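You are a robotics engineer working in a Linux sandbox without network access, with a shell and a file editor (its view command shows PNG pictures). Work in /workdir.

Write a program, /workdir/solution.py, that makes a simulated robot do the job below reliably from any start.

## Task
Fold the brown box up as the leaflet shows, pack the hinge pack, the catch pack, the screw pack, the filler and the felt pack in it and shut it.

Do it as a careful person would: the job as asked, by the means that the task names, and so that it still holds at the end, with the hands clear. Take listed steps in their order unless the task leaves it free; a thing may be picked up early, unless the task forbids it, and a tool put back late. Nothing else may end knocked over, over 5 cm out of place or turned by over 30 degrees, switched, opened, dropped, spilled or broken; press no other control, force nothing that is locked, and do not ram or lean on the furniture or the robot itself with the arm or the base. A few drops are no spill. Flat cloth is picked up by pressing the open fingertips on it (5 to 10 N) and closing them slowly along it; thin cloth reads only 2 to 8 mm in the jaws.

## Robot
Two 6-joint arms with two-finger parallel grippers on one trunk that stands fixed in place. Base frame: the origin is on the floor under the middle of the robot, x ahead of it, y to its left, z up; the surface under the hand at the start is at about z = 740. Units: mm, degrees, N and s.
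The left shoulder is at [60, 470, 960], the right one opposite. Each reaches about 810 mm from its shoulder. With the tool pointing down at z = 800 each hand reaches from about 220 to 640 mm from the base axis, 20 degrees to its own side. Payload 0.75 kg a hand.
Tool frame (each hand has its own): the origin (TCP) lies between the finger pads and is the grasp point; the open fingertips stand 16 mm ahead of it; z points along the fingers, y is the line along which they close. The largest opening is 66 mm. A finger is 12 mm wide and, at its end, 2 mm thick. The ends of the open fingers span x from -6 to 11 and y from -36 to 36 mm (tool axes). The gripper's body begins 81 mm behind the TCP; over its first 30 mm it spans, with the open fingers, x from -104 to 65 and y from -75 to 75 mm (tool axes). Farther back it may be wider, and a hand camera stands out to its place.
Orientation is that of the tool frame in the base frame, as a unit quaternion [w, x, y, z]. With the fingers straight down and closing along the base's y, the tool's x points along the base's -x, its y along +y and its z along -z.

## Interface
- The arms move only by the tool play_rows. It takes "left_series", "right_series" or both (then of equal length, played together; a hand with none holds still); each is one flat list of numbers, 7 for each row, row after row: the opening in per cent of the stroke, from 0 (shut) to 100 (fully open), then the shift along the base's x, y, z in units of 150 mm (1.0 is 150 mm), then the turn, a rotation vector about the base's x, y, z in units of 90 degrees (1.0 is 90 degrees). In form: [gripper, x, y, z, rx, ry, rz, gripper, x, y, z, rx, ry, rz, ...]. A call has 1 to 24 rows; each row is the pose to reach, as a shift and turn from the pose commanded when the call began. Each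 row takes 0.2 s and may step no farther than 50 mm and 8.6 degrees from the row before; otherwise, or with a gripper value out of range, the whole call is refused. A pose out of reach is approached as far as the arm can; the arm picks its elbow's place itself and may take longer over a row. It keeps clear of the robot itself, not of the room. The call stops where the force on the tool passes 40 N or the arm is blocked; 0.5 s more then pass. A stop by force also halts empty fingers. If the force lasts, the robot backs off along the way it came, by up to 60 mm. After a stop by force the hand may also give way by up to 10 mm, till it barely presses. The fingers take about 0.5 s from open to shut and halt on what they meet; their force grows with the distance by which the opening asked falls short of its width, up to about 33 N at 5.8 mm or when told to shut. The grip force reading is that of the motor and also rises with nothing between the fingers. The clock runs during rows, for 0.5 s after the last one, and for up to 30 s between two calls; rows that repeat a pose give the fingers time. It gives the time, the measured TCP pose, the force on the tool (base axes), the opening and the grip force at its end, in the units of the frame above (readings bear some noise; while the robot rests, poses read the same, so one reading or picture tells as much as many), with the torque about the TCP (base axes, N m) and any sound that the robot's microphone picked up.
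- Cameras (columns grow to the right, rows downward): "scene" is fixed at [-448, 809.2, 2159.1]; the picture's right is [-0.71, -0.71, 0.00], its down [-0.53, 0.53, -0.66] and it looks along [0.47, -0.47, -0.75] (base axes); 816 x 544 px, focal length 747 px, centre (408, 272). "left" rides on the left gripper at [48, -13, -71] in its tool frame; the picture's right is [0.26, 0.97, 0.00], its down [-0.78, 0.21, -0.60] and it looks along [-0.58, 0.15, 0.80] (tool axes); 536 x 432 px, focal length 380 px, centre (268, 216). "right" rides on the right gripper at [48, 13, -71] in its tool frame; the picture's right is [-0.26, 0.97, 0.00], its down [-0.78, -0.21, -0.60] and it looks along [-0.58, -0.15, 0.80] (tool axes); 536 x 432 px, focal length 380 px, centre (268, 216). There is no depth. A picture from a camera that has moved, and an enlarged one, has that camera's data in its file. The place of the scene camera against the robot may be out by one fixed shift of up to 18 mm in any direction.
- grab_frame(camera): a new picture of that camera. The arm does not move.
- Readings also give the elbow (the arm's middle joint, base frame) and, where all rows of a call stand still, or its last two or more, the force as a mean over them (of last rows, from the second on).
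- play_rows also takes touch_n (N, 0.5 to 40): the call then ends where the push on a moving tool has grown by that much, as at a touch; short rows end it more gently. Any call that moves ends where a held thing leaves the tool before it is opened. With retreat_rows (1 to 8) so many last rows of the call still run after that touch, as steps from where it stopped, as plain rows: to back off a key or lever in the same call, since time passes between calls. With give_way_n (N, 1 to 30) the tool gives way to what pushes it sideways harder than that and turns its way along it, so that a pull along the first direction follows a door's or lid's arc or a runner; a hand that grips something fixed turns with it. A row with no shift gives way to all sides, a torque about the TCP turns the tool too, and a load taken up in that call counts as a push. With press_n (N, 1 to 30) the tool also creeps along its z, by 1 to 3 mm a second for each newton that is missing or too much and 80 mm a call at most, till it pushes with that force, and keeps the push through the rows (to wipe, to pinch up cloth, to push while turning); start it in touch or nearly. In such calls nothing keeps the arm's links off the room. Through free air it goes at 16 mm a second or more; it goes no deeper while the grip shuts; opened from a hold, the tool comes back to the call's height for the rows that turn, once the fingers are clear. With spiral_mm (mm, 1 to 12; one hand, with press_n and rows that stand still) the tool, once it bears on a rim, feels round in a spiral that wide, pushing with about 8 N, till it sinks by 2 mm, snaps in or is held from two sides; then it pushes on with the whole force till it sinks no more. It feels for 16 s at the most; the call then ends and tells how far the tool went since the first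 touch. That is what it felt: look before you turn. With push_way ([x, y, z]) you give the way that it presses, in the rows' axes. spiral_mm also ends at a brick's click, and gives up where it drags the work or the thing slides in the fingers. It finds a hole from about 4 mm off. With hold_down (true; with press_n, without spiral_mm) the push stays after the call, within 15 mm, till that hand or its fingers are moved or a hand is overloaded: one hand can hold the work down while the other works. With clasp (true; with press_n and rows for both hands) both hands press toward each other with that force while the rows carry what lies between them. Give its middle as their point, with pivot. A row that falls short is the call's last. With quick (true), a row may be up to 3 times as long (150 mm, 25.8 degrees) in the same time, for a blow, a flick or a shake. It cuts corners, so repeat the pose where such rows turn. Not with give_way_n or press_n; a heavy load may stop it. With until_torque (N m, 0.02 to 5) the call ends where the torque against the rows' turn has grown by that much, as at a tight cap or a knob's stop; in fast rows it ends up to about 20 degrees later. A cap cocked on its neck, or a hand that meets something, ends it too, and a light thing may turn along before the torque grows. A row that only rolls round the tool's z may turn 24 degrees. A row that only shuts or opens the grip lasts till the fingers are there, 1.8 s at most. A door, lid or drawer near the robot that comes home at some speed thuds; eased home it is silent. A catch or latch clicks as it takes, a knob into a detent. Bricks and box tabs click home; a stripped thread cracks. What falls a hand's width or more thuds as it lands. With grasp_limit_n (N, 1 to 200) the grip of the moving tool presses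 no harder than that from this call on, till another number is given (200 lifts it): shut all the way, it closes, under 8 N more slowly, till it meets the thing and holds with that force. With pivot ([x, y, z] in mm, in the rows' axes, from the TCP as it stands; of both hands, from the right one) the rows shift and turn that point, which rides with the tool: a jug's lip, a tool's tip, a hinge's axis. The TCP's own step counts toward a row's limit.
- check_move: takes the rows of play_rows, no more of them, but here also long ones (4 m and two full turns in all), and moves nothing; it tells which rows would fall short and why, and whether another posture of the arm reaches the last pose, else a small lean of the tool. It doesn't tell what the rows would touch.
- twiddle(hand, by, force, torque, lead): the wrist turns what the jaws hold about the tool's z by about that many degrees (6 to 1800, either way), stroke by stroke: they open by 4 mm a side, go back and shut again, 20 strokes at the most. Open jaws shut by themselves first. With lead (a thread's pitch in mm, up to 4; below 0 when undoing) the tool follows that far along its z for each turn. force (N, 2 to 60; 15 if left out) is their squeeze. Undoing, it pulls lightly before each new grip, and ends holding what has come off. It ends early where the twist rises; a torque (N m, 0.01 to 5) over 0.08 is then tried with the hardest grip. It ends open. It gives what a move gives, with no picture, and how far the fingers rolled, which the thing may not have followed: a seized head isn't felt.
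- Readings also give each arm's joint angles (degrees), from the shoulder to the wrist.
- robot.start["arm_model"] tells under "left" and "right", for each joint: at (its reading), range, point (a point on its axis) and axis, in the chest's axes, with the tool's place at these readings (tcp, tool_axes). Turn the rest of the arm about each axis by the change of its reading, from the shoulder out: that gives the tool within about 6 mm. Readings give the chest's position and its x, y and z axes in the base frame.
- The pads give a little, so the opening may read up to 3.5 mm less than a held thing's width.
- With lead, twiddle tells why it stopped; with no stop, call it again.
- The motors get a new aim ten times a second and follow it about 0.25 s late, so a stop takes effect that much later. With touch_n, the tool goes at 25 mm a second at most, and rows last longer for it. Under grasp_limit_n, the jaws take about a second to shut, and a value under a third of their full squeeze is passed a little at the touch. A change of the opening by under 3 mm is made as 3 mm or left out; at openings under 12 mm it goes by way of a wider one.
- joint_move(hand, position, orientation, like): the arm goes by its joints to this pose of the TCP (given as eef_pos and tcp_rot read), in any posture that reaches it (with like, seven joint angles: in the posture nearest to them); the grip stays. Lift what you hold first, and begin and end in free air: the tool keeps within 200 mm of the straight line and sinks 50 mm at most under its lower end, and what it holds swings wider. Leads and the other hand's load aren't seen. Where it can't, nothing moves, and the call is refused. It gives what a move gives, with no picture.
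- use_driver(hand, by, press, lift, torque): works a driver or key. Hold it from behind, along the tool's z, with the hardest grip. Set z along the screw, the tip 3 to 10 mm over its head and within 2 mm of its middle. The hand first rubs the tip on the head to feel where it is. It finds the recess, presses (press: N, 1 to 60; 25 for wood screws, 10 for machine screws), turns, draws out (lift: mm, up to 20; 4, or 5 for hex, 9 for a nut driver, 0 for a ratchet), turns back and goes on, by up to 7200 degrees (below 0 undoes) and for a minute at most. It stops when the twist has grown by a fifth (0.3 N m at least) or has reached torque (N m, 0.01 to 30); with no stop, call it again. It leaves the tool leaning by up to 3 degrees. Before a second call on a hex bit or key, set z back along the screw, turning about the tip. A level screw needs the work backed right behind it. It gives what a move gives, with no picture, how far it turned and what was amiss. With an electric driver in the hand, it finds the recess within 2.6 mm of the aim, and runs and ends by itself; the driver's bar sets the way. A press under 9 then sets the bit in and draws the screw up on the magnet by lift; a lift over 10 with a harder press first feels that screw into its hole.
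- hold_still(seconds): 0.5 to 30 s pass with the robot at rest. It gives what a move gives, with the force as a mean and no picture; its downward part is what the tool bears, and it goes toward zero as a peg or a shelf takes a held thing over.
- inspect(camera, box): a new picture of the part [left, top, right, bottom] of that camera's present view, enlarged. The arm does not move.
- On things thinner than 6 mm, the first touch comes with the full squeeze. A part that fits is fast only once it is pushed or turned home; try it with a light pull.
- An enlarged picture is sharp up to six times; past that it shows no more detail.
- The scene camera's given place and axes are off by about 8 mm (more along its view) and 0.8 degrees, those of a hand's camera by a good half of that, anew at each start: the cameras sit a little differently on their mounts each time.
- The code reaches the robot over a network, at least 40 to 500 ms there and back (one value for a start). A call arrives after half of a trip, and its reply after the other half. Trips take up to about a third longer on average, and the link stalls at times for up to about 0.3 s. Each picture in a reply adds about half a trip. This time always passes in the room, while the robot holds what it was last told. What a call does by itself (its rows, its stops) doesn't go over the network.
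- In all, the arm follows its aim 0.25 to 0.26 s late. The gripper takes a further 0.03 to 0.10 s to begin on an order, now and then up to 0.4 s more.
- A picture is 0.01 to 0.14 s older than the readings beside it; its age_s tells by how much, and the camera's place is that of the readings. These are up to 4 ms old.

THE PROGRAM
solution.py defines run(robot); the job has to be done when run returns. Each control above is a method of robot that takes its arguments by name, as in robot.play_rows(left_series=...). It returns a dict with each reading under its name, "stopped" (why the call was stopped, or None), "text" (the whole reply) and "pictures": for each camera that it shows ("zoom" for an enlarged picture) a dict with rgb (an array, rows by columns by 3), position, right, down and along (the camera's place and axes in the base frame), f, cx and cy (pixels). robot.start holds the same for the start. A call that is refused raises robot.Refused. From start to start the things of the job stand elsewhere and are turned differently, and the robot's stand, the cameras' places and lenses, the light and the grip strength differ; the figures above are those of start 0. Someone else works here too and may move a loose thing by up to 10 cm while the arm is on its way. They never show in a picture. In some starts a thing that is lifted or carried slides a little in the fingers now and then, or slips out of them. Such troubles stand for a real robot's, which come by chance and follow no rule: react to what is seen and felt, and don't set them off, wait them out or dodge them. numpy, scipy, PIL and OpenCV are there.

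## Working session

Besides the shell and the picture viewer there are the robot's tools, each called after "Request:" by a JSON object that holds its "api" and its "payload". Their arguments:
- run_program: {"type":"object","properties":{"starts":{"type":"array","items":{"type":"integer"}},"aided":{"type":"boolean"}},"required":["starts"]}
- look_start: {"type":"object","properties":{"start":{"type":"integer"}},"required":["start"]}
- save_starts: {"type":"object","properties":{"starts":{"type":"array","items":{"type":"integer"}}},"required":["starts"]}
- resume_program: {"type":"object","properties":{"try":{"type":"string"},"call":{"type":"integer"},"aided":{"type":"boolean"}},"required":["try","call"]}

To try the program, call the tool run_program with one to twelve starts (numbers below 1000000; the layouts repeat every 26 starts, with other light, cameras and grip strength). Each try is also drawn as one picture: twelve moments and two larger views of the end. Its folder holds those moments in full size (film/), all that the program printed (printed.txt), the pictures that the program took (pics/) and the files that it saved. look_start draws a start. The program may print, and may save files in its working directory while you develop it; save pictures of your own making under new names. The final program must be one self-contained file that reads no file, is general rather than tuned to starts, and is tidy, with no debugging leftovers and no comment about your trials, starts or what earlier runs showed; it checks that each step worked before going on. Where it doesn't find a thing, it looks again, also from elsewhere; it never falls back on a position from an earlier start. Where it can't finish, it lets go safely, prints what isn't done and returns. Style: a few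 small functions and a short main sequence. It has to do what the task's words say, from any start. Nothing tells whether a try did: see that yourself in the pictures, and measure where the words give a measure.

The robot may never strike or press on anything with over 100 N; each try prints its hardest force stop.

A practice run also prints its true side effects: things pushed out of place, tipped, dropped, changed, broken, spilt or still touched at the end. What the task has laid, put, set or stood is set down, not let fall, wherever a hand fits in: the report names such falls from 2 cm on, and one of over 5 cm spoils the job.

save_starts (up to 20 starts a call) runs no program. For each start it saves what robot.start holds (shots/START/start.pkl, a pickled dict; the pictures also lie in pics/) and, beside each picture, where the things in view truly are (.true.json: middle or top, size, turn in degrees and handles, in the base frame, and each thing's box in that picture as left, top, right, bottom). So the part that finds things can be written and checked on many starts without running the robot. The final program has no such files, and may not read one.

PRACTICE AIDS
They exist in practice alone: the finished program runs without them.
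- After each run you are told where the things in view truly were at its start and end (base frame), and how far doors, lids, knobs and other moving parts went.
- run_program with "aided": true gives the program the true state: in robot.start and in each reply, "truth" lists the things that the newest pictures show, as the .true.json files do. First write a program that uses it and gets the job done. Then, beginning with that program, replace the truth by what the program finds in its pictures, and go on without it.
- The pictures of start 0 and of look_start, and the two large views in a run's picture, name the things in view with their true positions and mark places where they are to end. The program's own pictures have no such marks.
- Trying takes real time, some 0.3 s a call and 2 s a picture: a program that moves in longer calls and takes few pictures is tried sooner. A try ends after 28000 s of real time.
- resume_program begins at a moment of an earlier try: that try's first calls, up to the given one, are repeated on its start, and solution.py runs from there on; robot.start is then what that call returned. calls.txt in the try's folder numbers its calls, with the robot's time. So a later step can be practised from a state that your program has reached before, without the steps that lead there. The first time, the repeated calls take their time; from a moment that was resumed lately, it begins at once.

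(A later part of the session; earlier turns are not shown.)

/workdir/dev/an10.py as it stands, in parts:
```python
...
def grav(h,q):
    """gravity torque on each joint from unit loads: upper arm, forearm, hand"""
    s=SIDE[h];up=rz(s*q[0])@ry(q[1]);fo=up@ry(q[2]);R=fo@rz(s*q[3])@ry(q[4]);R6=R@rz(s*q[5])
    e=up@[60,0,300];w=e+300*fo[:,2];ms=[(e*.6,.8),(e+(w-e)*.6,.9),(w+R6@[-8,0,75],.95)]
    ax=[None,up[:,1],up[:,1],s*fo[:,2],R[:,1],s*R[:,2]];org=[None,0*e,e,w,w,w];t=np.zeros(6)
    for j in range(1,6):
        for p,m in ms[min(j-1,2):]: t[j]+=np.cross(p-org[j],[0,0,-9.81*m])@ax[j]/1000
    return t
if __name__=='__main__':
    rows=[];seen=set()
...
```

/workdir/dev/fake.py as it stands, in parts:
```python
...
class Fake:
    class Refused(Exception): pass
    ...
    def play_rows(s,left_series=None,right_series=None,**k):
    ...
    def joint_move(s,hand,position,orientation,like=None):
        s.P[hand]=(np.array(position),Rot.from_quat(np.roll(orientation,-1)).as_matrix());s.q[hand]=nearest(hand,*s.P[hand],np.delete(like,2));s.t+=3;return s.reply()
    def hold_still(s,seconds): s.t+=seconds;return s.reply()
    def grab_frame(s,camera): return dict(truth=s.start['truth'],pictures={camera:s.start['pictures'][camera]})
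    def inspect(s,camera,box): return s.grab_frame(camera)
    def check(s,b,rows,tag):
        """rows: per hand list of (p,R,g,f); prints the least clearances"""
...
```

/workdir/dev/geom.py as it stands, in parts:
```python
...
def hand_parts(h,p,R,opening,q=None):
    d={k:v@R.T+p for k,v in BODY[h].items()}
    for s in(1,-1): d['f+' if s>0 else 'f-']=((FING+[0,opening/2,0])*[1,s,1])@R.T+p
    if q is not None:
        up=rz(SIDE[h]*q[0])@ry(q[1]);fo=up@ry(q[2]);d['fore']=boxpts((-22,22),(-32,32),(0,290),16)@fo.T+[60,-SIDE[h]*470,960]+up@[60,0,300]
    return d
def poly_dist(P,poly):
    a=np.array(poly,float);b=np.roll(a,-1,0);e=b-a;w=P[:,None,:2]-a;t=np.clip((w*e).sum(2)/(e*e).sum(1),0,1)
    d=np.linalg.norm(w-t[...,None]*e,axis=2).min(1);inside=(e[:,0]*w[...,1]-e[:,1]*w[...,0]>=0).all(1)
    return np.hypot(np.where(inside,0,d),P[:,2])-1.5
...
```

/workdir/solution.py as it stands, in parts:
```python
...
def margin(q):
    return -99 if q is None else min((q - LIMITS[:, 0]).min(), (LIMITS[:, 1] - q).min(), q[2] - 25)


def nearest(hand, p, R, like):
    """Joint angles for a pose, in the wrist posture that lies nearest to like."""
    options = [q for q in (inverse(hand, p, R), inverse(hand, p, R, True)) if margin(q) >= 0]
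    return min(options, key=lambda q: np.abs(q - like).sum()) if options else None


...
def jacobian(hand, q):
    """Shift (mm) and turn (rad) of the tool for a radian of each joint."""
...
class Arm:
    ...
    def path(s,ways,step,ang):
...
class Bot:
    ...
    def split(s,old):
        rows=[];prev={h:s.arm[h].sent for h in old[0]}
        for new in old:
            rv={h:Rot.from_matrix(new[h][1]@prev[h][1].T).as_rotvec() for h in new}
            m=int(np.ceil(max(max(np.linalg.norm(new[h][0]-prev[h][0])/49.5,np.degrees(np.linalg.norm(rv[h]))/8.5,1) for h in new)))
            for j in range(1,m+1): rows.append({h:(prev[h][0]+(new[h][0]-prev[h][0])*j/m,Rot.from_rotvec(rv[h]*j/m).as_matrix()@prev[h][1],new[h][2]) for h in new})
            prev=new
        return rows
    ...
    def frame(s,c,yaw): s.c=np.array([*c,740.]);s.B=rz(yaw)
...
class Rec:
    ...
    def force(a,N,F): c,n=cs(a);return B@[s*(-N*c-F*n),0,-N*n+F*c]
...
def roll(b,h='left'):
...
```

View /tmp/a.png

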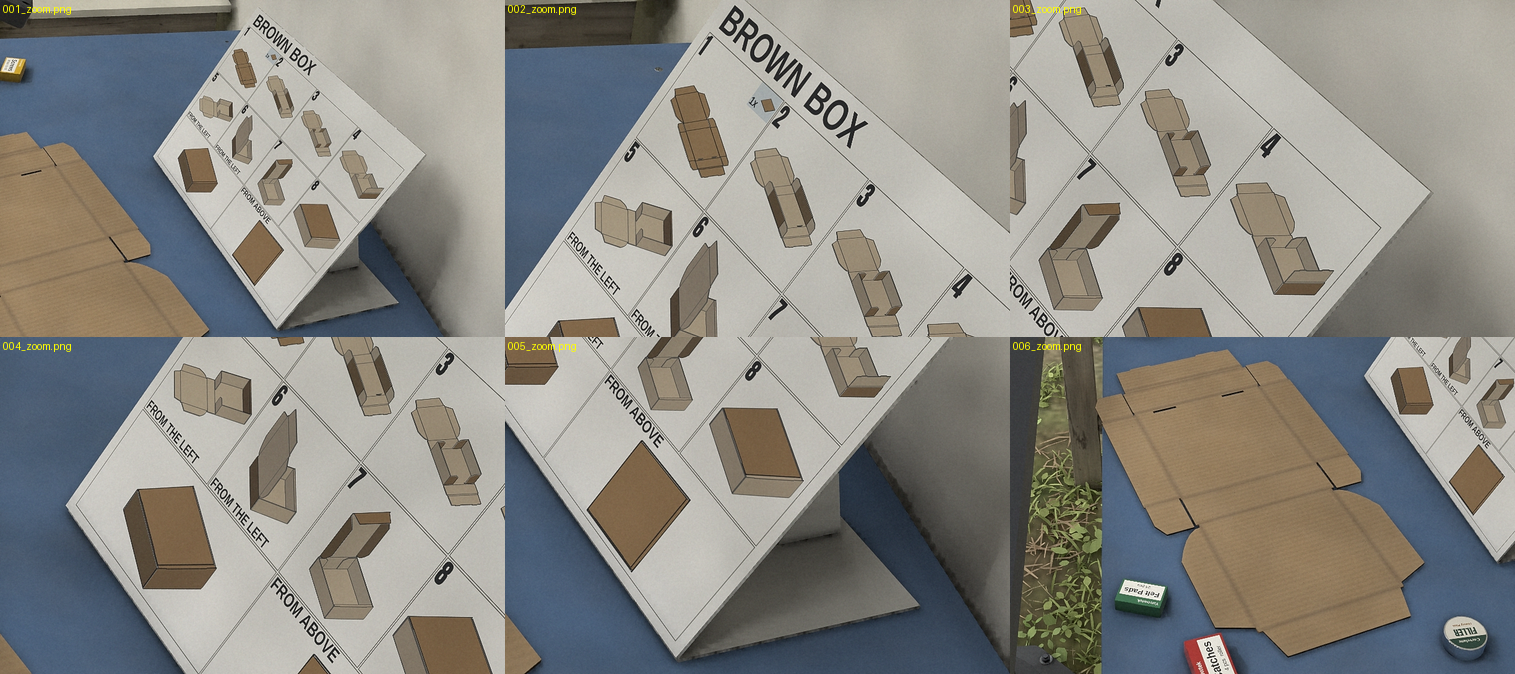

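```bash
mkdir -p /workdir/src && cd /workdir/src && cat > a_geo.py <<'EOF'
"""Fold the brown box as its leaflet shows, pack five things in it and shut it.

Lengths are in mm, angles in degrees, forces in N. The box's frame has its origin on the table under the
middle of the base, y toward the front wall and z up. The work is done with the lid to the robot's right;
where it lies to the left, the whole robot is driven through a mirror.
"""
from collections import namedtuple

import cv2
import numpy as np
from scipy.ndimage import map_coordinates
from scipy.optimize import least_squares
from scipy.spatial.transform import Rotation

TABLE = 740.0
UP = np.array([0.0, 0.0, 1.0])
SIDE = {"left": -1, "right": 1}
OTHER = {"left": "right", "right": "left"}


class Trouble(Exception):
    """A step could not be done."""


# ---------------------------------------------------------------- geometry

def unit(v):
    return np.asarray(v, float) / np.linalg.norm(v)


def cos_sin(angle):
    return np.cos(np.radians(angle)), np.sin(np.radians(angle))


def wrap(angle, period=360):
    return (angle + period / 2) % period - period / 2


def spin(rotvec):
    return Rotation.from_rotvec(rotvec, degrees=True).as_matrix()


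def rotvec(R):
    return Rotation.from_matrix(R).as_rotvec(degrees=True)


def from_quat(q):
    return Rotation.from_quat(np.roll(q, -1)).as_matrix()


def ry(angle):
    c, s = cos_sin(angle)
    return np.array([[c, 0, s], [0, 1, 0], [-s, 0, c]])


def rz(angle):
    c, s = cos_sin(angle)
    return np.array([[c, -s, 0], [s, c, 0], [0, 0, 1]])


def tool(heading, lean, roll=0):
    """Fingers that lean from straight down toward a heading; at roll 0 the camera is underneath."""
    return rz(heading) @ ry(180 - lean) @ rz(roll)


def between(a, b, share):
    """The pose that lies this share of the way from pose a to pose b."""
    return a[0] + (b[0] - a[0]) * share, spin(rotvec(b[1] @ a[1].T) * share) @ a[1]


def steps_between(a, b, length, angle):
    return max(np.linalg.norm(b[0] - a[0]) / length, np.linalg.norm(rotvec(b[1] @ a[1].T)) / angle, 1)


# ---------------------------------------------------------------- the arm's model

LIMITS = np.array([[-175, 175], [-104, 70], [25, 178], [-175, 175], [-105, 126], [-175, 175]], float)
STIFFNESS = np.array([300, 320, 420, 120, 120, 40.0])


def shoulder(hand):
    return np.array([60.0, -470.0 * SIDE[hand], 960.0])


def links(hand, q):
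    """Orientation of the upper arm, the forearm, the wrist and the tool."""
    s = SIDE[hand]
    upper = rz(s * q[0]) @ ry(q[1])
    fore = upper @ ry(q[2])
    wrist = fore @ rz(s * q[3]) @ ry(q[4])
    return upper, fore, wrist, wrist @ rz(s * q[5])


def forward(hand, q):
    upper, fore, _, R = links(hand, q)
    return shoulder(hand) + upper @ [60, 0, 300] + 300 * fore[:, 2] + 200 * R[:, 2], R


def inverse(hand, p, R, like):
    """Joint angles for a pose, in the wrist posture nearest to like; None where it is out of reach."""
    s, w = SIDE[hand], p - 200 * R[:, 2] - shoulder(hand)
    d, upper = np.linalg.norm(w), np.hypot(60, 300)
    if d > upper + 299:
        return None
    heading = np.degrees(np.arctan2(w[1], w[0]))
    lean = np.degrees(np.arccos(w[2] / d) - np.arccos((upper ** 2 + d ** 2 - 9e4) / (2 * upper * d)))
    bend = 180 - np.degrees(np.arccos((upper ** 2 + 9e4 - d ** 2) / (600 * upper)))
    M, options = (rz(heading) @ ry(lean + bend)).T @ R, []
    for k in (1, -1):
        wrist = np.degrees([s * np.arctan2(k * M[1, 2], k * M[0, 2]), k * np.arccos(np.clip(M[2, 2], -1, 1)),
                            s * np.arctan2(k * M[2, 1], -k * M[2, 0])])
        q = np.r_[s * heading, lean - 11.31, bend + 11.31, wrist]
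        if (q >= LIMITS[:, 0]).all() and (q <= LIMITS[:, 1]).all():
            options.append(q)
    return min(options, key=lambda q: np.abs(q - like).sum(), default=None)


def joint_axes(hand, q):
    """Each joint's axis, and a point on it as seen from the shoulder."""
    s, (upper, fore, wrist, _) = SIDE[hand], links(hand, q)
    elbow = upper @ [60, 0, 300]
    axes = np.array([s * UP, upper[:, 1], upper[:, 1], s * fore[:, 2], wrist[:, 1], s * wrist[:, 2]])
    return axes, np.array([0 * elbow, 0 * elbow, elbow] + 3 * [elbow + 300 * fore[:, 2]])


def torques(hand, q, point, force):
    """Joint torques (N m) from a force at a point that is given from the shoulder."""
    axes, origins = joint_axes(hand, q)
    return (np.cross(point - origins, force) * axes).sum(1) / 1000


def sag_and_play(hand, q):
    """How far each joint sinks under the arm's weight, and how far its friction holds it back."""
    origins = joint_axes(hand, q)[1]
    elbow, wrist = origins[2], origins[3]
    load = (torques(hand, q, 0.6 * elbow, -7.85 * UP) * [0, 1, 0, 0, 0, 0]
            + torques(hand, q, 0.4 * elbow + 0.6 * wrist, -8.83 * UP) * [0, 1, 1, 0, 0, 0]
            + torques(hand, q, wrist + links(hand, q)[3] @ [-8, 0, 75], -9.32 * UP))
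    return (load * [0, 0.1875, 0.137, 0.48, 0.48, 0] - [0, 0.2, 0.1, 0, 0, 0],
            np.abs(load) * [0, 0.0725, 0.055, 0, 0, 0] + [0.2, 0.6, 0.3, 0.3, 0.28, 0.25])
EOF
cat > b_box.py <<'EOF'
# ---------------------------------------------------------------- the box's model

Panel = namedtuple("Panel", "parent crease outward outline")


def both_halves(half):
    return half + [(-x, y) for x, y in half[::-1]]


def make_panels():
    """The blank's panels, each with a point of its crease and its flat outline, counter-clockwise."""
    panels = {
        "base": Panel(None, None, None, both_halves([(101.5, -101.5), (101.5, 101.5)])),
        "front": Panel("base", (0, 101.5), (0, 1), both_halves([(103, 101.5), (103, 154.7)])),
        "top": Panel("front", (0, 154.7), (0, 1), both_halves([(99.5, 154.7), (99.5, 161.2)])),
        "inner": Panel("top", (0, 161.2), (0, 1), both_halves([(99.5, 161.2), (96.5, 212.5)])),
        "back": Panel("base", (0, -101.5), (0, -1), both_halves([(101.5, -154.6), (101.5, -101.5)])),
        "lid": Panel("back", (0, -154.6), (0, -1), both_halves([(97.5, -347.8), (97.5, -154.6)])),
        "flap": Panel("lid", (0, -347.8), (0, -1), both_halves([(80, -393), (92, -347.8)])),
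    }
    side = [(101.5, -100), (155, -100), (155, 100), (101.5, 100)]
    ear = [(104.5, 98.2), (153.3, 98.2), (153.3, 139), (143.5, 158.5), (104.5, 158.5)]
    wing = [(97, -340.5), (142, -323), (142, -211), (134, -194), (125, -180), (115, -169), (105, -163.5), (97, -162)]
    for s in (1, -1):
        flip = lambda outline, t=1: [(s * x, t * y) for x, y in outline][::s * t]
        panels["side", s] = Panel("base", (101.5 * s, 0), (s, 0), flip(side))
        panels["wing", s] = Panel("lid", (97 * s, -267), (s, 0), flip(wing))
        for t in (1, -1):
            panels["ear", s, t] = Panel(("side", s), (129 * s, 98.2 * t), (0, t), flip(ear, t))
    return panels


PANELS = make_panels()


def panel_frame(name, angles):
    """The turn and shift that take a panel from the flat blank's mid-plane to its place in the box's frame."""
    parent, crease, outward, _ = PANELS[name]
    if parent is None:
        return np.eye(3), 1.5 * UP
    R, shift = panel_frame(parent, angles)
    fold, point = spin(angles.get(name, 0) * np.cross([*outward, 0], UP)), np.array([*crease, 0])
    return R @ fold, shift + R @ (point - fold @ point)


def outside(name, x, y, angles, clear=0.0):
    """A point on a panel's outer face, or clear of it, and the direction that pushes that face in."""
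    R, shift = panel_frame(name, angles)
    return R @ [x, y, -1.5 - clear] + shift, R[:, 2]
EOF
cat > c_cell.py <<'EOF'
# ---------------------------------------------------------------- moving the arms

Way = namedtuple("Way", "p R gap force", defaults=(None, None, None, None))
TIP = (4, 0, 16)


class Arm:
    """One arm: its calibration, and the orders that bring its soft joints to a pose and make them push."""

    def __init__(self, hand, reading):
        self.hand, self.offset, self.shift = hand, np.zeros(6), np.zeros(3)
        self.trim, self.drift = np.zeros((2, 6)), np.zeros(6)
        self.take_over(reading)

    def take_over(self, reading):
        """Go on from where the arm is, as at the start or after a stop."""
        self.q, self.sent = self.joints(reading), self.read_pose(reading)
        gap = 0 if reading[self.hand + "_finger_force"] > 2 else min(reading[self.hand + "_opening"], 66)
        self.aim = Way(*self.pose(reading), gap, np.zeros(3))

    def read_pose(self, reading):
        return np.array(reading[self.hand + "_eef_pos"]), from_quat(reading[self.hand + "_tcp_rot"])

    def joints(self, reading):
        return np.delete(reading[self.hand + "_joint angles"], 2) + self.offset

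    def pose(self, reading):
        q, (p, R) = self.joints(reading), self.read_pose(reading)
        (p0, R0), (p1, R1) = forward(self.hand, q - self.offset), forward(self.hand, q)
        return p + p1 - p0 + self.shift, R1 @ R0.T @ R

    def order(self, way):
        """The pose to command for a way-point, and its joint angles."""
        q = inverse(self.hand, way.p - self.shift, way.R, self.q)
        if q is None:
            raise Trouble(f"the {self.hand} hand cannot reach {way.p.round()}")
        self.drift, self.q, self.aim = np.clip(self.drift + (q - self.q) / 0.06, -1, 1), q, way
        sag, play = sag_and_play(self.hand, q)
        push = np.degrees(torques(self.hand, q, way.p + way.R @ TIP - shoulder(self.hand), way.force) / STIFFNESS)
        trim = (self.trim[0] * (1 - self.drift) + self.trim[1] * (1 + self.drift)) / 2
        told = q - self.offset - sag + play * self.drift + push + trim
        p, R = forward(self.hand, told)
        return p + [-0.3, -0.3 * SIDE[self.hand], 0.5], R, told

    def learn(self, before, reading):
        """After a move through free air, trim each joint's order for the way that it went."""
        now = self.joints(reading)
        went, short = (now - before) * self.drift, (self.q - now) * self.drift
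        for j in np.flatnonzero((np.abs(self.drift) == 1) & (went > -0.05) & ((went > 0.1) | (short > 0))):
            k = int(self.drift[j] > 0)
            self.trim[k, j] = np.clip(self.trim[k, j] + self.q[j] - now[j], -1, 1)

    def rows(self, ways, step):
        """Way-points in full, cut into short steps; what a way-point leaves out stays as it was."""
        rows = [self.aim]
        for way in ways:
            a = rows[-1]
            b = Way(*(old if new is None else np.asarray(new, float) for new, old in zip(way, a)))
            n = int(np.ceil(max(steps_between(a, b, step, 5.5), np.linalg.norm(b.force - a.force) / 4)))
            rows += [Way(*between(a, b, i / n), b.gap, a.force + (b.force - a.force) * i / n) for i in range(1, n + 1)]
        return rows[1:]


class Cell:
    """The robot's two arms, and the box as it was last seen."""

    def __init__(self, robot):
        self.robot, self.reading, self.heard = robot, robot.start, ""
        self.arms = {hand: Arm(hand, robot.start) for hand in SIDE}
        self.centre, self.yaw, self.angles = np.array([400, 0, TABLE]), 0.0, {}

    def place(self, point):
        return self.centre + rz(self.yaw) @ point

    def at(self, point, R, tip=TIP, gap=None, force=None):
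        """The way-point that puts a point of the tool at a point of the box's frame."""
        B = rz(self.yaw)
        return Way(self.place(point) - B @ R @ tip, B @ R, gap, None if force is None else B @ force)

    def where(self, hand, tip=TIP):
        p, R = self.arms[hand].pose(self.reading)
        return (p + R @ tip - self.centre) @ rz(self.yaw)

    def move(self, step=24, free=False, limit=None, **ways):
        """Play way-points for one hand or both."""
        rows = {hand: self.arms[hand].rows(ways[hand], step) for hand in ways}
        count = max(map(len, rows.values()))
        if FAKE: FAKE.check(self, rows)  #dev
        before = {hand: arm.joints(self.reading) for hand, arm in self.arms.items()}
        series, last = [], {hand: arm.sent for hand, arm in self.arms.items()}
        for i in range(count):
            goal = {hand: arm.order(rows[hand][min(i, len(rows[hand]) - 1)])[:2] if hand in rows else arm.sent
                    for hand, arm in self.arms.items()}
            n = int(np.ceil(max(steps_between(last[hand], goal[hand], 49, 8.5) for hand in SIDE)))
            series += [{hand: (*between(last[hand], goal[hand], k / n), self.arms[hand].aim.gap) for hand in SIDE}
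                       for k in range(1, n + 1)]
            last = goal
        for part in np.array_split(series, np.ceil(len(series) / 24)):
            self.play(part, {"grasp_limit_n": limit} if limit else {})
        for hand in ways if free else ():
            self.arms[hand].learn(before[hand], self.reading)

    def play(self, series, options):
        for hand, arm in self.arms.items():
            numbers = [(gap / 0.66, *(p - arm.sent[0]) / 150, *rotvec(R @ arm.sent[1].T) / 90)
                       for p, R, gap in (row[hand] for row in series)]
            options = {**options, hand + "_series": np.ravel(numbers).tolist()}
            arm.sent = series[-1][hand][:2]
        self.note(self.robot.play_rows(**options))

    def note(self, reading):
        self.reading = reading
        self.heard += "".join(line for line in reading["text"].splitlines() if line.startswith("heard"))
        odd(reading)  #dev
        if reading["stopped"]:
            raise Trouble(reading["stopped"])

    def jump(self, hand, way):
        """Go by the joints, which also makes the commanded pose known exactly."""
        arm = self.arms[hand]
        p, R, told = arm.order(Way(way.p, way.R, arm.aim.gap, np.zeros(3)))
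        arm.sent = p, R
        self.note(self.robot.joint_move(hand=hand, position=p.tolist(), like=np.insert(told, 2, 0).tolist(),
                                        orientation=np.roll(Rotation.from_matrix(R).as_quat(), 1).tolist()))

    def settle(self, *hands, within=0.8):
        """Nudge hands in free air until they are where they were sent."""
        for _ in range(3):
            off = [self.arms[hand] for hand in hands]
            off = [arm for arm in off if np.linalg.norm(arm.aim.p - arm.pose(self.reading)[0]) > within]
            if not off:
                return
            for arm in off:
                error = arm.q - arm.joints(self.reading)
                arm.drift = np.sign(error) * (np.abs(error) > [0.04, 0.04, 0.06, 0.15, 0.1, 0.3])
            self.move(free=True, **{arm.hand: [Way()] for arm in off})

    def against(self, hand, ways, step=24):
        """Move one hand while the other, which holds the work down, pushes back as hard as it pushes."""
        rows, down = self.arms[hand].rows(ways, step), self.arms[OTHER[hand]].aim.force[2]
        self.move(45, **{hand: rows, OTHER[hand]: [Way(force=(*-row.force[:2], down)) for row in rows]})

    def wait(self, seconds):
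        self.note(self.robot.hold_still(seconds=seconds))

    def rise(self, height, *hands):
        """Stop pushing, then go straight up."""
        self.move(**{hand: [Way(force=(0, 0, 0)), Way(self.arms[hand].aim.p + height * UP)] for hand in hands})
EOF
cat > dev.py <<'EOF'
import pickle  #dev
np.set_printoptions(suppress=True, precision=1, linewidth=200)  #dev
FAKE = None  #dev
CAL = {4: {'left': ([0.67, 0.32, -0.62, -2.6, -0.63, -1.0], [-5.62, -1.41, -0.7]), 'right': ([0.65, 0.17, -0.13, -2.02, -0.55, -2.5], [-2.14, 3.02, 0.19])}, 1: {'left': ([1.42, 0.63, -0.25, -4.96, -1.33, 1.0], [-4.5, -3.51, 3.39]), 'right': ([-0.64, -0.15, -0.3, 1.85, -2.01, -3.5], [-9.63, 0.45, -0.9])}}  #dev
NAMES = {'front wall': 'front', 'wall top': 'top', 'inner wall': 'inner', 'back wall': 'back', 'lid': 'lid', 'lid flap': 'flap', **{f'{w} side': ('side', s) for w, s in (('left', 1), ('right', -1))}, **{f'{w} lid wing': ('wing', s) for w, s in (('left', 1), ('right', -1))}, **{f'{w} {e} ear': ('ear', s, t) for w, s in (('left', 1), ('right', -1)) for e, t in (('front', 1), ('back', -1))}}  #dev
def log(*a):
    with open('log.txt', 'a') as f: print(*a, file=f)
def odd(r):
    o = [l for l in r['text'].split('\n') if not l.startswith(('clock', 'left_', 'right_', 'chest', 'left joints', 'right joints'))]
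    if o or r['stopped']: log('ODD', r['clock'], o)
def things(cell): return {t['name']: t for t in cell.robot.truth or []}
def state(cell):
    T = things(cell); b = T.get('brown box', {})
    return f"{b.get('centre')} {b.get('yaw')} t{b.get('tilt')} " + ' '.join(f"{''.join(w[0] for w in n[10:].split())}={t['now']:.1f}" for n, t in T.items() if 'now' in t)
def say(cell, hand, tag='', tip=(4, 0, 16)):
    A = cell.arms[hand]; p, R = A.pose(cell.reading); B = rz(cell.yaw)
    log(tag, hand[0], 'tip', cell.where(hand, tip), 'err', (p + R @ tip - A.aim.p - A.aim.R @ tip) @ B, 'F', (np.array(cell.reading[hand + '_ft_force']) @ B).round(), 'op', cell.reading[hand + '_opening'], cell.reading[hand + '_finger_force'], state(cell))
def zoom(cell, p, size=150):
    c = cell.robot.grab_frame(camera='scene')['pictures']['scene'] if not hasattr(cell, 'sc') else cell.sc
    cell.sc = c; d = cell.place(p) - c['position']; z = d @ c['along']; x = c['cx'] + c['f'] * (d @ c['right']) / z; y = c['cy'] + c['f'] * (d @ c['down']) / z; w = size * c['f'] / z
    cell.robot.inspect(camera='scene', box=[int(v) for v in (max(0, x - 1.5 * w), max(0, y - w), min(816, x + 1.5 * w), min(544, y + w))])
def true_look(cell):
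    if FAKE: return
    cell.robot.grab_frame(camera='scene'); T = things(cell); A = [(0, 0)]; Q = [T['brown box']['centre'][:2]]
    for n, k in NAMES.items():
        t = T.get('brown box ' + n)
        if t: cell.angles[k] = t['now']
        if t and PANELS[k].parent == 'base': A.append(PANELS[k].crease); Q.append(t['pivot'][:2])
    A = np.array(A, float); Q = np.array(Q, float); a = A - A.mean(0); c = Q - Q.mean(0); y = T['brown box']['yaw'] - 180; w = 5000
    cell.yaw = np.degrees(np.arctan2((a[:, 0] * c[:, 1] - a[:, 1] * c[:, 0]).sum() + w * np.sin(np.radians(y)), (a * c).sum() + w * np.cos(np.radians(y))))
    cell.centre = np.r_[Q.mean(0) - rz(cell.yaw)[:2, :2] @ A.mean(0), TABLE]; log('look', cell.centre, round(cell.yaw, 1), state(cell))
class Rec:
    """Records every call; answers the first n calls from an earlier record when resuming."""
    def __init__(s, robot, old=None, n=0):
        s.robot = robot; s.Refused = robot.Refused; s.start = robot.start; s.old = []; s.i = 0; s.out = open('rec.pkl', 'wb')
        if old and not FAKE:
            with open(f'/workdir/runs/{old}/rec.pkl', 'rb') as f: s.start = pickle.load(f); s.old = [pickle.load(f) for _ in range(n)]
        s.truth = s.start.get('truth'); pickle.dump(s.start, s.out)
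    def __getattr__(s, name):
        def call(**kw):
            if s.i < len(s.old):
                n, k, r = s.old[s.i]
                if n != name or repr(k)[:2000] != repr(kw)[:2000]: log('REPLAY DIFFERS', s.i + 1, n, name)
                if s.i == len(s.old) - 1: log('RESUMED')
            else:
                try: r = getattr(s.robot, name)(**kw)
                except s.Refused as e: r = str(e)
            s.i += 1; pickle.dump((name, kw, r), s.out); s.out.flush()
            if isinstance(r, str): raise s.Refused(r)
            s.truth = r.get('truth') or s.truth
            return r
        return call
EOF
cat > mk.sh <<'EOF'
#!/bin/bash
cd /workdir/src; for f in "$@"; do cat $f.py; echo; echo; done > ../solution.py
EOF
chmod +x mk.sh
cat > /tmp/t.py <<'EOF'
import sys;sys.path.insert(0,'/workdir/dev')
import os;os.chdir('/workdir/dev')
g={};exec(open('/workdir/src/a_geo.py').read(),g)
from an10 import *
for h in SIDE:
    q=np.array([40,20,70,30,60,-20.]);print(forward(h,q)[0],g['forward'](h,q)[0],g['inverse'](h,*forward(h,q),q))
    gg=grav(h,q);print(gg,g['sag_and_play'](h,q))
    f=np.array([3,-4,5.]);p,R=forward(h,q);print(jacobian(h,q).T@np.r_[f,np.cross(16*R[:,2],f)]/1000*100,100*g['torques'](h,q,p+16*R[:,2]-g['shoulder'](h),f))
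EOF
python3 /tmp/t.py; cat /workdir/dev/srch.py
```

```text
[ 432.54   44.35 1071.39] [ 432.54   44.35 1071.39] [ 40.  20.  70.  30.  60. -20.]
[ 0.    8.43  4.8  -0.31  0.36  0.02] (array([ 0.  ,  1.38,  0.56, -0.15,  0.17,  0.  ]), array([0.2 , 1.21, 0.56, 0.3 , 0.28, 0.25]))
[  18.85 -235.1  -282.88   65.17 -131.72   -0.  ] [  18.86 -235.1  -282.88   65.17 -131.72   -0.  ]
[ 432.54  -44.35 1071.39] [ 432.54  -44.35 1071.39] [ 40.  20.  70.  30.  60. -20.]
[ 0.    8.43  4.8  -0.31  0.36  0.02] (array([ 0.  ,  1.38,  0.56, -0.15,  0.17,  0.  ]), array([0.2 , 1.21, 0.56, 0.3 , 0.28, 0.25]))
[-280.52 -286.21 -199.58  -34.11  -68.62   -0.  ] [-280.52 -286.21 -199.58  -34.11  -68.62   -0.  ]
from geom import *
np.set_printoptions(suppress=True,precision=1,linewidth=200)
def cs(a): return np.cos(np.radians(a)),np.sin(np.radians(a))
def axes(z,y):
    z=unit(z);y=unit(y-z*np.dot(y,z));return np.array([np.cross(y,z),y,z]).T
def at(p,R,tip=(4,0,16)): return np.array(p)-R@tip,R
def parts(h,p,R,op):
    q=nearest(h,p,R,np.array([30,20,80,0,70,30]))
    if q is None: return None,None
    return hand_parts(h,p,R,op,q),q
def clear(P,c,B,ang,other=None,fingers=False):
    low={}
    for k,X in P.items():
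        if k in('f+','f-') and not fingers: continue
        low[k+' table']=X[:,2].min()-740;low[k+' plat']=np.hypot(np.maximum(X[:,0]-170,0),np.maximum(X[:,2]-833,0)).min()-10
        for n,d in box_clear(X,c,B,ang).items(): low[f'{k} {n}']=d
    if other:
        T=cKDTree(np.vstack(list(other.values())))
        for k,X in P.items(): low[k+' hands']=T.query(X)[0].min()-15
    k=min(low,key=low.get);return low[k],k
UP={('side',1):90,('side',-1):90,'front':90,'top':90,'inner':90,**{('ear',s,t):90 for s in(1,-1) for t in(1,-1)}}
```

```bash
cd /workdir/src && cat > e_moves.py <<'EOF'
# ---------------------------------------------------------------- ways of handling card

def lowest(R, y=0):
    """The corner of a fingertip that meets the table first."""
    return (10 if R[2, 0] < -0.08 else -2 if R[2, 0] > 0.08 else 4, y, 16)


def hold(cell, hand, x, y, R, force, over=110):
    """Press the card on the table with shut fingers."""
    at = lambda z, **more: cell.at((x, y, z), R, lowest(R), **more)
    cell.move(free=True, **{hand: [at(over, gap=0), at(14)]})
    cell.settle(hand, within=2)
    cell.move(8, **{hand: [at(3), at(3, force=-force * UP)]})
    say(cell, hand, 'hold', lowest(R))  #dev


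class Edge:
    """A crease, the free edge beyond it, and an open hand whose outer finger works on that edge."""

    def __init__(self, cell, hand, name, spot, reach, R):
        self.cell, self.hand, self.name, self.reach, self.R = cell, hand, name, reach, R
        self.outward = np.array([*PANELS[name].outward, 0.0])
        self.crease = np.array([*np.where(self.outward[:2], PANELS[name].crease, spot), 1.5])
        self.tip = lowest(R, 33 * np.sign(R[:, 1] @ self.outward))

    def scooped(self, scoop):
        return spin(scoop * np.cross(UP, self.outward)) @ self.R

    def at(self, angle, scoop=6, radius=0, drop=0, push=0, lift=0):
        """The outer fingertip at the edge, pushing along the card and lifting across it."""
        c, s = cos_sin(angle)
        along, across = c * self.outward + s * UP, c * UP - s * self.outward
        point = self.crease + (self.reach + radius) * along - 1.2 * across - drop * UP
        return self.cell.at(point, self.scooped(scoop), self.tip, 66, lift * across - push * along)

    def move(self, ways, step=24):
        self.cell.against(self.hand, ways, step)
        say(self.cell, self.hand, str(self.name), self.tip)  #dev

    def come_down(self, scoop, height):
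        self.cell.move(free=True, **{self.hand: [self.at(0, scoop, 8, -height), self.at(0, scoop, 8, -10)]})
        self.cell.settle(self.hand)

    def pry(self, push, lift, path):
        """Raise the edge off the table by the pad's friction, along a path of (angle, scoop)."""
        scoop = path[0][1]
        self.move([self.at(0, scoop, 7, lift=-2), self.at(0, scoop, push=2, lift=-2),
                   self.at(0, scoop, push=push, lift=-1)], 4)
        self.move([self.at(a, k, push=push * (1 - a / 150), lift=lift * min(1, a / 10)) for a, k in path], 8)

    def drop(self, angle, scoop):
        """Let a raised edge spring back, and draw the finger away from it."""
        self.move([self.at(0.7 * angle, scoop, push=3, lift=1), self.at(0.5 * angle, scoop, 11)], 6)

    def bend_over(self, top, force, seconds):
        """From under the raised edge push the panel over to top, let its crease set there, and ease it back."""
        self.move([self.at(0, 6, 10, -25), self.at(0, 6, 8, -6)], 12)
        self.move([self.at(a, drop=13, push=push, lift=lift) for a, push, lift in
                   ((22, 0, 0), (24, 4, 2), (32, 4, 4), (45, 3, 4), (60, 1, 4))], 6)
        self.move([self.at(a, radius=-8, lift=np.interp(a, (top - 25, top), (4, force)))
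                   for a in np.linspace(75, top, 7)], 8)
        self.cell.wait(seconds)
        say(self.cell, self.hand, 'held', self.tip)  #dev
        self.move([self.at(a - 4, radius=-6) for a in np.linspace(top - 6, 0.45 * top, 6)], 10)
        self.cell.rise(55, self.hand)


def crease_up(cell, edge):
    """Pry a short panel up twice, so that it stays clear of the table."""
    edge.come_down(6, 90)
    edge.pry(19, 5, [(a, 6) for a in (4, 8, 12, 15, 18, 21)])
    edge.drop(21, 6)
    edge.move([edge.at(0, 6, 8, -8)], 10)
    edge.pry(11, 5, [(a, 6) for a in (4, 8, 12, 16, 22, 28, 35, 42, 50)])
    edge.drop(50, 6)


def pinch_front(cell):
    """Take the rolled front wall between the left hand's fingers."""
    R = tool(0, 0)
    cell.move(free=True, left=[cell.at((0, 98, 110), R, gap=40), cell.at((0, 98, 65), R)])
    cell.settle("left", within=1.5)
    cell.move(12, free=True, left=[cell.at((0, 98, 25), R)])
    cell.move(left=[Way(gap=0)] * 3)
    say(cell, 'left', 'pinched')  #dev


def release(cell, hand, gap=40, height=85):
    cell.move(**{hand: [Way(force=(0, 0, 0))]})
    cell.move(**{hand: [Way(gap=gap)] * 3})
    cell.rise(height, hand)


def drag(cell, x, y):
    """Pull the formed tray by its front wall until it stands square at this place."""
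    pinch_front(cell)
    ways = []
    start, goal = (cell.centre, rz(cell.yaw)), (np.array([x, y, TABLE]), np.eye(3))
    for share in np.linspace(0, 1, 5)[1:]:
        cell.centre, B = between(start, goal, share)
        cell.yaw = rotvec(B)[2]
        ways.append(cell.at((0, 98, 25), tool(0, 0), force=-2 * UP))
    cell.move(10, left=ways)
    say(cell, 'left', 'dragged')  #dev
    release(cell, "left")
EOF
cat > g_lid.py <<'EOF'
def raise_lid(cell):
    """Step 6: stand the back wall and the lid up, then lay them back to work on the lid's wings and flap."""
    edge = Edge(cell, "right", "back", 0, 291.5, tool(0, 0))
    hold(cell, "left", 0, 30, tool(-90, 35), 15)
    edge.come_down(10, 90)
    edge.pry(7, 1.5, [(1, 10), (2, 16), (4, 24), (6, 33), (9, 42), (12, 48)])

    def fork(angle, radius=268):
        c, s = cos_sin(angle)
        return cell.at(edge.crease + (0, -radius * c, radius * s), edge.scooped(min(52, 92 - angle)), gap=30,
                       force=(0, 0, 0))

    edge.move([edge.at(16, 52, -22)], 10)
    edge.move([fork(a) for a in range(25, 56, 10)], 20)
    edge.move([fork(a) for a in range(65, 96, 10)], 20)
    zoom(cell, (0, -100, 120), 200)  #dev
    edge.move([fork(a) for a in range(85, 44, -10)], 20)
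    edge.move([fork(a) for a in range(35, 4, -10)], 20)
    edge.move([fork(15), fork(17, 310)], 12)
    cell.rise(70, "right")
    cell.rise(100, "left")


def fold_wing(cell, s):
    edge = Edge(cell, "right", ("wing", s), -262, 45, tool(90, 28 if s < 0 else 42))
    cell.move(right=[edge.at(0, 6, 8, -150)])
    hold(cell, "left", -25 * s, -235, tool(-90, 42), 28, 130)
    crease_up(cell, edge)
    edge.bend_over(160, 6, 12)
    cell.rise(120, "left")


def fold_flap(cell):
    edge = Edge(cell, "right", "flap", 20, 45.2, tool(0, 0))
    cell.move(right=[edge.at(0, 6, 8, -150)])
    hold(cell, "left", -10, -255, tool(-90, 45), 28, 130)
    crease_up(cell, edge)
    edge.bend_over(105, 5, 4)
    cell.rise(120, "left")


def shut(cell):
    """Step 8: swing the lid over, bend its flap in behind the front wall, and press it home."""
    R, L = tool(90, 50), tool(-90, 60)

    def lid(total, y, clear=0):
        angles = {"back": min(total, 88), "lid": max(total - 88, 0)}
        point, inward = outside("lid", 0, y, angles, clear)
        return cell.at(point, R, gap=0, force=inward * (1.5 if clear == 0 else 0))

    def flap(lid_angle, flap_angle, y=-374, clear=0, push=0):
        point, inward = outside("flap", 0, y, {"back": 88, "lid": lid_angle, "flap": flap_angle}, clear)
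        return cell.at(point, L, force=inward * push)

    cell.move(free=True, left=[cell.at((0, 100, 120), L, gap=0), cell.at((0, 90, 66), L)],
              right=[cell.at((0, -400, 130), R, gap=0), cell.at((0, -400, 12), R)])
    cell.move(8, left=[cell.at((0, 90, 57), L, force=-8 * UP)], right=[cell.at((0, -345, 12), R)])
    say(cell, 'left', 'brace')  #dev
    cell.move(15, right=[lid(a, -335) for a in range(20, 61, 10)])
    say(cell, 'right', 'lid 60')  #dev
    cell.move(15, right=[lid(a, -320) for a in range(70, 111, 10)])
    say(cell, 'right', 'lid 110')  #dev
    cell.move(15, right=[lid(a, -305) for a in range(120, 141, 10)])
    say(cell, 'right', 'lid 140')  #dev
    cell.move(10, right=[lid(a, -305) for a in (147, 154)])
    say(cell, 'right', 'lid 154')  #dev
    zoom(cell, (0, 0, 60), 170)  #dev
    beta = cell.angles["flap"]
    cell.move(12, left=[Way(force=(0, 0, 0)), cell.at((0, 140, 85), L), cell.at((0, 140, 140), L), flap(66, beta, clear=12)], free=True)
    cell.move(5, left=[flap(66, beta + 6, push=2)])
    say(cell, 'left', 'on flap')  #dev
    cell.move(free=True, right=[lid(154, -305, 30), cell.at((0, -130, 110), R), cell.at((0, -125, 48), R)])
    cell.settle("right", within=1.5)
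    cell.move(5, right=[cell.at((0, -104.5, 48), R)])
    say(cell, 'right', 'backing')  #dev
    for lid_angle, flap_angle, push in ((67, 80, 5), (69, 95, 8), (73, 104, 9), (78, 104, 9), (82, 101, 8)):
        cell.move(5, left=[flap(lid_angle, flap_angle, push=push)], right=[Way(force=rz(cell.yaw) @ (0, push, 0))])
        say(cell, 'left', f'flap {lid_angle} {flap_angle}')  #dev
    zoom(cell, (0, 0, 60), 170)  #dev
    cell.move(6, left=[flap(82, 85, clear=5)], right=[Way(force=rz(cell.yaw) @ (0, 1, 0))])
    say(cell, 'left', 'let go')  #dev
    cell.move(12, left=[cell.at((0, 115, 115), L), cell.at((0, 70, 110), L)])
    say(cell, 'left', 'over')  #dev
    cell.move(6, left=[cell.at((0, 72, 54), L, lowest(L), force=-6 * UP)])
    cell.wait(10)
    say(cell, 'left', 'home')  #dev
    cell.move(8, left=[Way(force=(0, 0, 0)), cell.at((0, 90, 110), L)], right=[Way(force=(0, 0, 0)), cell.at((0, -140, 70), R)])
    say(cell, 'left', 'off')  #dev
    cell.wait(5)
    say(cell, 'left', 'end')  #dev
    cell.rise(100, "left", "right")
    zoom(cell, (0, 0, 60), 170)  #dev
EOF
cat > t1.py <<'EOF'
def run(robot):
    cell = Cell(Rec(robot))
    for h, A in cell.arms.items():
        A.offset, A.shift = map(np.array, CAL[1][h]); A.take_over(cell.reading)
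    cell.centre, cell.yaw = np.array([419., -12, 740]), -4
    cell.angles = {('side', 1): 90, ('side', -1): 90, 'front': 90, 'top': 90, 'inner': 90, **{('ear', s, t): 90 for s in (1, -1) for t in (1, -1)}}
    cell.jump('left', cell.at((0, 120, 130), tool(-90, 20)))
    cell.jump('right', cell.at((0, -200, 130), tool(0, 0)))
    true_look(cell)
    raise_lid(cell); true_look(cell)
    drag(cell, 400, 110); true_look(cell)
    fold_wing(cell, -1); true_look(cell)
    fold_wing(cell, 1); true_look(cell)
    fold_flap(cell); true_look(cell); zoom(cell, (0, -150, 30), 220)
    if FAKE: cell.angles['flap'] = 55
    drag(cell, 400, 0); true_look(cell)
    shut(cell)
EOF
cat > fake.py <<'EOF'
"""Kinematic stand-in for the robot: catches reach errors, near collisions and typos before a real try."""
import sys,pickle,json,inspect,numpy as np
sys.path.insert(0,'/workdir/dev')
from geom import hand_parts,poly_dist,cKDTree,Rot,nearest,margin,inverse,SIDE
class Fake:
    class Refused(Exception): pass
    def __init__(s,n,g):
        s.start=pickle.load(open(f'/workdir/shots/{n}/start.pkl','rb'));s.start['truth']=json.load(open(f'/workdir/shots/{n}/pics/000_scene.true.json'))['things'];s.G=g;g['FAKE']=s
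        s.P={h:(np.array(s.start[h+'_eef_pos']),Rot.from_quat(np.roll(s.start[h+'_tcp_rot'],-1)).as_matrix()) for h in SIDE};s.t=0;s.g={h:100 for h in SIDE};s.q={h:inverse(h,*s.P[h]) for h in SIDE};s.n=0
    def reply(s):
        r=dict(s.start,text='clock',clock=s.t,pictures={},stopped=None);s.n+=1
        for h,(p,R) in s.P.items():
            sag,play=s.G['sag_and_play'](h,s.q[h]);q=s.q[h]+sag;p,R=s.G['forward'](h,q)
            r[h+'_eef_pos']=list(p);r[h+'_tcp_rot']=list(np.roll(Rot.from_matrix(R).as_quat(),1));r[h+'_joint angles']=list(np.insert(q,2,0));r[h+'_opening']=s.g[h]*.66
        return r
    def play_rows(s,left_series=None,right_series=None,**k):
        for h,x in(('left',left_series),('right',right_series)):
            if not x: continue
            x=np.reshape(x,(-1,7));p0,R0=s.P[h];assert len(x)<=24
            for r in x:
                p,R=p0+150*r[1:4],Rot.from_rotvec(r[4:]*np.pi/2).as_matrix()@R0;pp,RR=s.P[h]
                assert np.linalg.norm(p-pp)<=50 and np.degrees(Rot.from_matrix(R@RR.T).magnitude())<=8.6,'row too long';assert 0<=r[0]<=100
                q=nearest(h,p,R,s.q[h])
                if q is None or np.abs(q-s.q[h]).max()>25: print('JOINTS',s.n,h,s.q[h],q)
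                s.P[h]=(p,R);s.g[h]=r[0];s.q[h]=s.q[h] if q is None else q
        s.t+=.2*len(left_series or right_series)/7+.7;return s.reply()
    def joint_move(s,hand,position,orientation,like=None):
        s.P[hand]=(np.array(position),Rot.from_quat(np.roll(orientation,-1)).as_matrix());s.q[hand]=nearest(hand,*s.P[hand],np.delete(like,2));s.t+=3;return s.reply()
    def hold_still(s,seconds): s.t+=seconds;return s.reply()
    def grab_frame(s,camera): return dict(s.reply(),pictures={camera:s.start['pictures'][camera]})
    def inspect(s,camera,box): return s.grab_frame(camera)
    def check(s,c,rows):
        low={};G=s.G;tag='/'.join(f'{f.function}:{f.lineno}' for f in inspect.stack()[2:6][::-1] if f.function not in('move','against','<module>','run'))
        def note(k,v): low[k]=min(low.get(k,1e9),v)
        n=max(map(len,rows.values()));q={h:c.arms[h].q for h in SIDE};B=G['rz'](c.yaw);fr={k:G['panel_frame'](k,c.angles) for k in G['PANELS']}
        for i in list(range(0,n-1,2))+[n-1]:
            parts={}
            for h in SIDE:
                p,R,g,f=rows[h][min(i,len(rows[h])-1)] if h in rows else c.arms[h].aim
                qq=nearest(h,p-c.arms[h].shift,R,q[h])
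                if qq is None: print('UNREACHABLE',tag,h,p,inverse(h,p,R));continue
                q[h]=qq;parts[h]=hand_parts(h,p,R,g,qq)
                if h not in rows: continue
                note(h[0]+' joints',margin(qq));note(h[0]+' sing',abs(qq[4]));note(h[0]+' reach',(605-np.linalg.norm(p-200*R[:,2]-G['shoulder'](h)))/2)
                for k,P in parts[h].items():
                    note(f'{h[0]} {k} platform',np.hypot(np.maximum(P[:,0]-170,0),np.maximum(P[:,2]-833,0)).min()-10)
                    if k in('f+','f-'): continue
                    note(f'{h[0]} {k} table',P[:,2].min()-740)
                    for nme,(Rp,t) in fr.items(): note(f'{h[0]} {k} {nme}',poly_dist(((P-c.centre)@B-t)@Rp,G['PANELS'][nme].outline).min())
            if len(parts)==2:
                T=cKDTree(np.vstack(list(parts['left'].values())));note('hands',T.query(np.vstack(list(parts['right'].values())))[0].min()-15)
        bad={k:round(v) for k,v in low.items() if v<8}
        if bad: print(s.n,tag,bad)
if __name__=='__main__':
    g={};exec(compile(open('/workdir/solution.py').read(),'solution.py','exec'),g);f=Fake(int(sys.argv[1]),g)
    import os;os.makedirs('/tmp/fk',exist_ok=True);os.chdir('/tmp/fk');g['run'](f);print('fake ok',f.t,f.n)
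EOF
./mk.sh a_geo b_box dev c_cell e_moves g_lid t1 && time python3 fake.py 1
```

```text
5 raise_lid:508/hold:410 {'l cam front': 5, 'l cam top': 5}
9 raise_lid:510/pry:444 {'l cam front': 5, 'l cam top': 5}
10 raise_lid:510/pry:446 {'l cam front': 5, 'l cam top': 5}
11 raise_lid:517 {'l cam front': 5, 'l cam top': 5}
12 raise_lid:518 {'l cam front': 5, 'l cam top': 5}
13 raise_lid:519 {'l cam front': 5, 'l cam top': 5, 'r joints': 4, 'r reach': 6}
16 raise_lid:521 {'l cam front': 5, 'l cam top': 5}
17 raise_lid:522 {'l cam front': 5, 'l cam top': 5}
18 raise_lid:523 {'l cam front': 5, 'l cam top': 5}
20 raise_lid:525/rise:395 {'l cam front': 5, 'l cam top': 5}
32 fold_wing:531/hold:408 {'l joints': 1}
33 fold_wing:531/hold:409/settle:383 {'l joints': 1}
34 fold_wing:531/hold:409/settle:383 {'l joints': 1}
35 fold_wing:531/hold:409/settle:383 {'l joints': 1}
UNREACHABLE fold_wing:531/hold:410 left [ 425.  -121.7  761.6] [ 51.4  69.6  39.5  38.1  42.5 -60.7]
UNREACHABLE fold_wing:531/hold:410 left [ 425.  -121.7  761.6] [ 51.4  69.6  39.5  38.1  42.5 -60.7]
UNREACHABLE fold_wing:531/hold:410 left [ 425.  -121.7  761.6] [ 51.4  69.6  39.5  38.1  42.5 -60.7]
UNREACHABLE fold_wing:531/hold:410 left [ 425.  -121.7  761.6] [ 51.4  69.6  39.5  38.1  42.5 -60.7]
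36 fold_wing:531/hold:410 {'l joints': 1}Traceback (most recent call last):
  File "/workdir/src/fake.py", line 56, in <module>
    import os;os.makedirs('/tmp/fk',exist_ok=True);os.chdir('/tmp/fk');g['run'](f);print('fake ok',f.t,f.n)
                                                                       ~~~~~~~~^^^
  File "solution.py", line 610, in run
    fold_wing(cell, -1); true_look(cell)
    ~~~~~~~~~^^^^^^^^^^
  File "solution.py", line 531, in fold_wing
    hold(cell, "left", -25 * s, -235, tool(-90, 42), 28, 130)
    ~~~~^^^^^^^^^^^^^^^^^^^^^^^^^^^^^^^^^^^^^^^^^^^^^^^^^^^^^
  File "solution.py", line 410, in hold
    cell.move(8, **{hand: [at(3), at(3, force=-force * UP)]})
    ~~~~~~~~~^^^^^^^^^^^^^^^^^^^^^^^^^^^^^^^^^^^^^^^^^^^^^^^^
  File "solution.py", line 339, in move
    goal = {hand: arm.order(rows[hand][min(i, len(rows[hand]) - 1)])[:2] if hand in rows else arm.sent
                  ~~~~~~~~~^^^^^^^^^^^^^^^^^^^^^^^^^^^^^^^^^^^^^^^^^
  File "solution.py", line 283, in order
    raise Trouble(f"the {self.hand} hand cannot reach {way.p.round()}")
Trouble: the left hand cannot reach [ 425. -122.  762.]

real	0m5.628s
user	0m5.415s
sys	0m0.277s
```

```bash
cd /workdir/src && sed -i 's/drag(cell, 400, 110)/drag(cell, 395, 145)/' t1.py && sed -i 's/hold(cell, "left", 0, 30, tool(-90, 35), 15)/hold(cell, "left", 0, 10, tool(-90, 28), 15)/; s/for a in range(65, 96, 10)/for a in (65, 75, 85, 92)/; s/def fork(angle, radius=268)/def fork(angle, radius=266)/' g_lid.py && ./mk.sh a_geo b_box dev c_cell e_moves g_lid t1 && time python3 fake.py 1
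```

```text
6 raise_lid:508/hold:410 {'l cam front': 1, 'l cam top': -1, 'l cam inner': 2}
10 raise_lid:510/pry:444 {'l cam front': 1, 'l cam top': -1, 'l cam inner': 2}
11 raise_lid:510/pry:446 {'l cam front': 1, 'l cam top': -1, 'l cam inner': 2}
12 raise_lid:517 {'l cam front': 1, 'l cam top': -1, 'l cam inner': 2}
13 raise_lid:518 {'l cam front': 1, 'l cam top': -1, 'l cam inner': 2}
14 raise_lid:519 {'l cam front': 1, 'l cam top': -1, 'l cam inner': 2}
17 raise_lid:521 {'l cam front': 1, 'l cam top': -1, 'l cam inner': 2}
18 raise_lid:522 {'l cam front': 1, 'l cam top': -1, 'l cam inner': 2}
19 raise_lid:523 {'l cam front': 1, 'l cam top': -1, 'l cam inner': 2}
21 raise_lid:525/rise:395 {'l cam front': 1, 'l cam top': -1, 'l cam inner': 2}
48 fold_wing:533/bend_over:457 {'hands': 4}
50 fold_wing:533/bend_over:461 {'hands': 4}
53 fold_wing:530 {'hands': -13}
72 fold_wing:533/bend_over:457 {'hands': 5}
74 fold_wing:533/bend_over:461 {'hands': 6}
94 fold_flap:542/bend_over:455 {'hands': 5}
95 fold_flap:542/bend_over:457 {'hands': -13}
97 fold_flap:542/bend_over:461 {'hands': -12}
98 fold_flap:542/bend_over:462/rise:395 {'hands': 6}
fake ok 298.8000000000001 133
real	0m17.671s
user	0m17.764s
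sys	0m0.104s
```

```bash
cd /workdir/src && python3 - <<'EOF'
import re
s=open('e_moves.py').read()
s=s.replace("""        self.tip = lowest(R, 33 * np.sign(R[:, 1] @ self.outward))
""","""        self.outer, self.gap = np.sign(R[:, 1] @ self.outward), 66
""")
s=s.replace("""        return self.cell.at(point, self.scooped(scoop), self.tip, 66, lift * across - push * along)""","""        tip = lowest(self.R, self.outer * self.gap / 2)
        return self.cell.at(point, self.scooped(scoop), tip, self.gap, lift * across - push * along)""")
s=s.replace("self.tip)  #dev","lowest(self.R, self.outer * self.gap / 2))  #dev")
s=s.replace("""        self.move([self.at(a, radius=-8, lift=""","""        self.gap = 30
        self.move([self.at(60, drop=13, lift=3)] * 2, 8)
        self.move([self.at(a, radius=-8, lift=""")
open('e_moves.py','w').write(s)
s=open('g_lid.py').read()
s=s.replace('hold(cell, "left", 0, 10, tool(-90, 28), 15)','hold(cell, "left", 0, -10, tool(-90, 35), 15)')
s=s.replace('''    cell.move(right=[edge.at(0, 6, 8, -150)])
    hold(cell, "left", -25 * s''','''    cell.move(right=[edge.at(0, 6, 8, -120)], left=[cell.at((0, -150, 130), tool(-90, 42))])
    hold(cell, "left", -25 * s''').replace('''    cell.move(right=[edge.at(0, 6, 8, -150)])
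    hold(cell, "left", -10''','''    cell.move(right=[edge.at(0, 6, 8, -120)], left=[cell.at((0, -150, 130), tool(-90, 42))])
    hold(cell, "left", -10''')
open('g_lid.py','w').write(s)
EOF
./mk.sh a_geo b_box dev c_cell e_moves g_lid t1 && time python3 fake.py 1
```

```text
6 raise_lid:511/hold:410 {'l cam front': 7, 'l cam top': 3, 'l cam inner': 3}
10 raise_lid:513/pry:445 {'l cam front': 7, 'l cam top': 3, 'l cam inner': 3}
11 raise_lid:513/pry:447 {'l cam front': 7, 'l cam top': 3, 'l cam inner': 3}
12 raise_lid:520 {'l cam front': 7, 'l cam top': 3, 'l cam inner': 3}
13 raise_lid:521 {'l cam front': 7, 'l cam top': 3, 'l cam inner': 3}
14 raise_lid:522 {'l cam front': 7, 'l cam top': 3, 'l cam inner': 3}
17 raise_lid:524 {'l cam front': 7, 'l cam top': 3, 'l cam inner': 3}
18 raise_lid:525 {'l cam front': 7, 'l cam top': 3, 'l cam inner': 3}
19 raise_lid:526 {'l cam front': 7, 'l cam top': 3, 'l cam inner': 3}
21 raise_lid:528/rise:395 {'l cam front': 7, 'l cam top': 3, 'l cam inner': 3}
96 fold_flap:545/bend_over:456 {'hands': 5}
98 fold_flap:545/bend_over:460 {'hands': -11}
100 fold_flap:545/bend_over:464 {'hands': -8}
fake ok 301.3000000000001 136
real	0m18.380s
user	0m18.461s
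sys	0m0.116s
```

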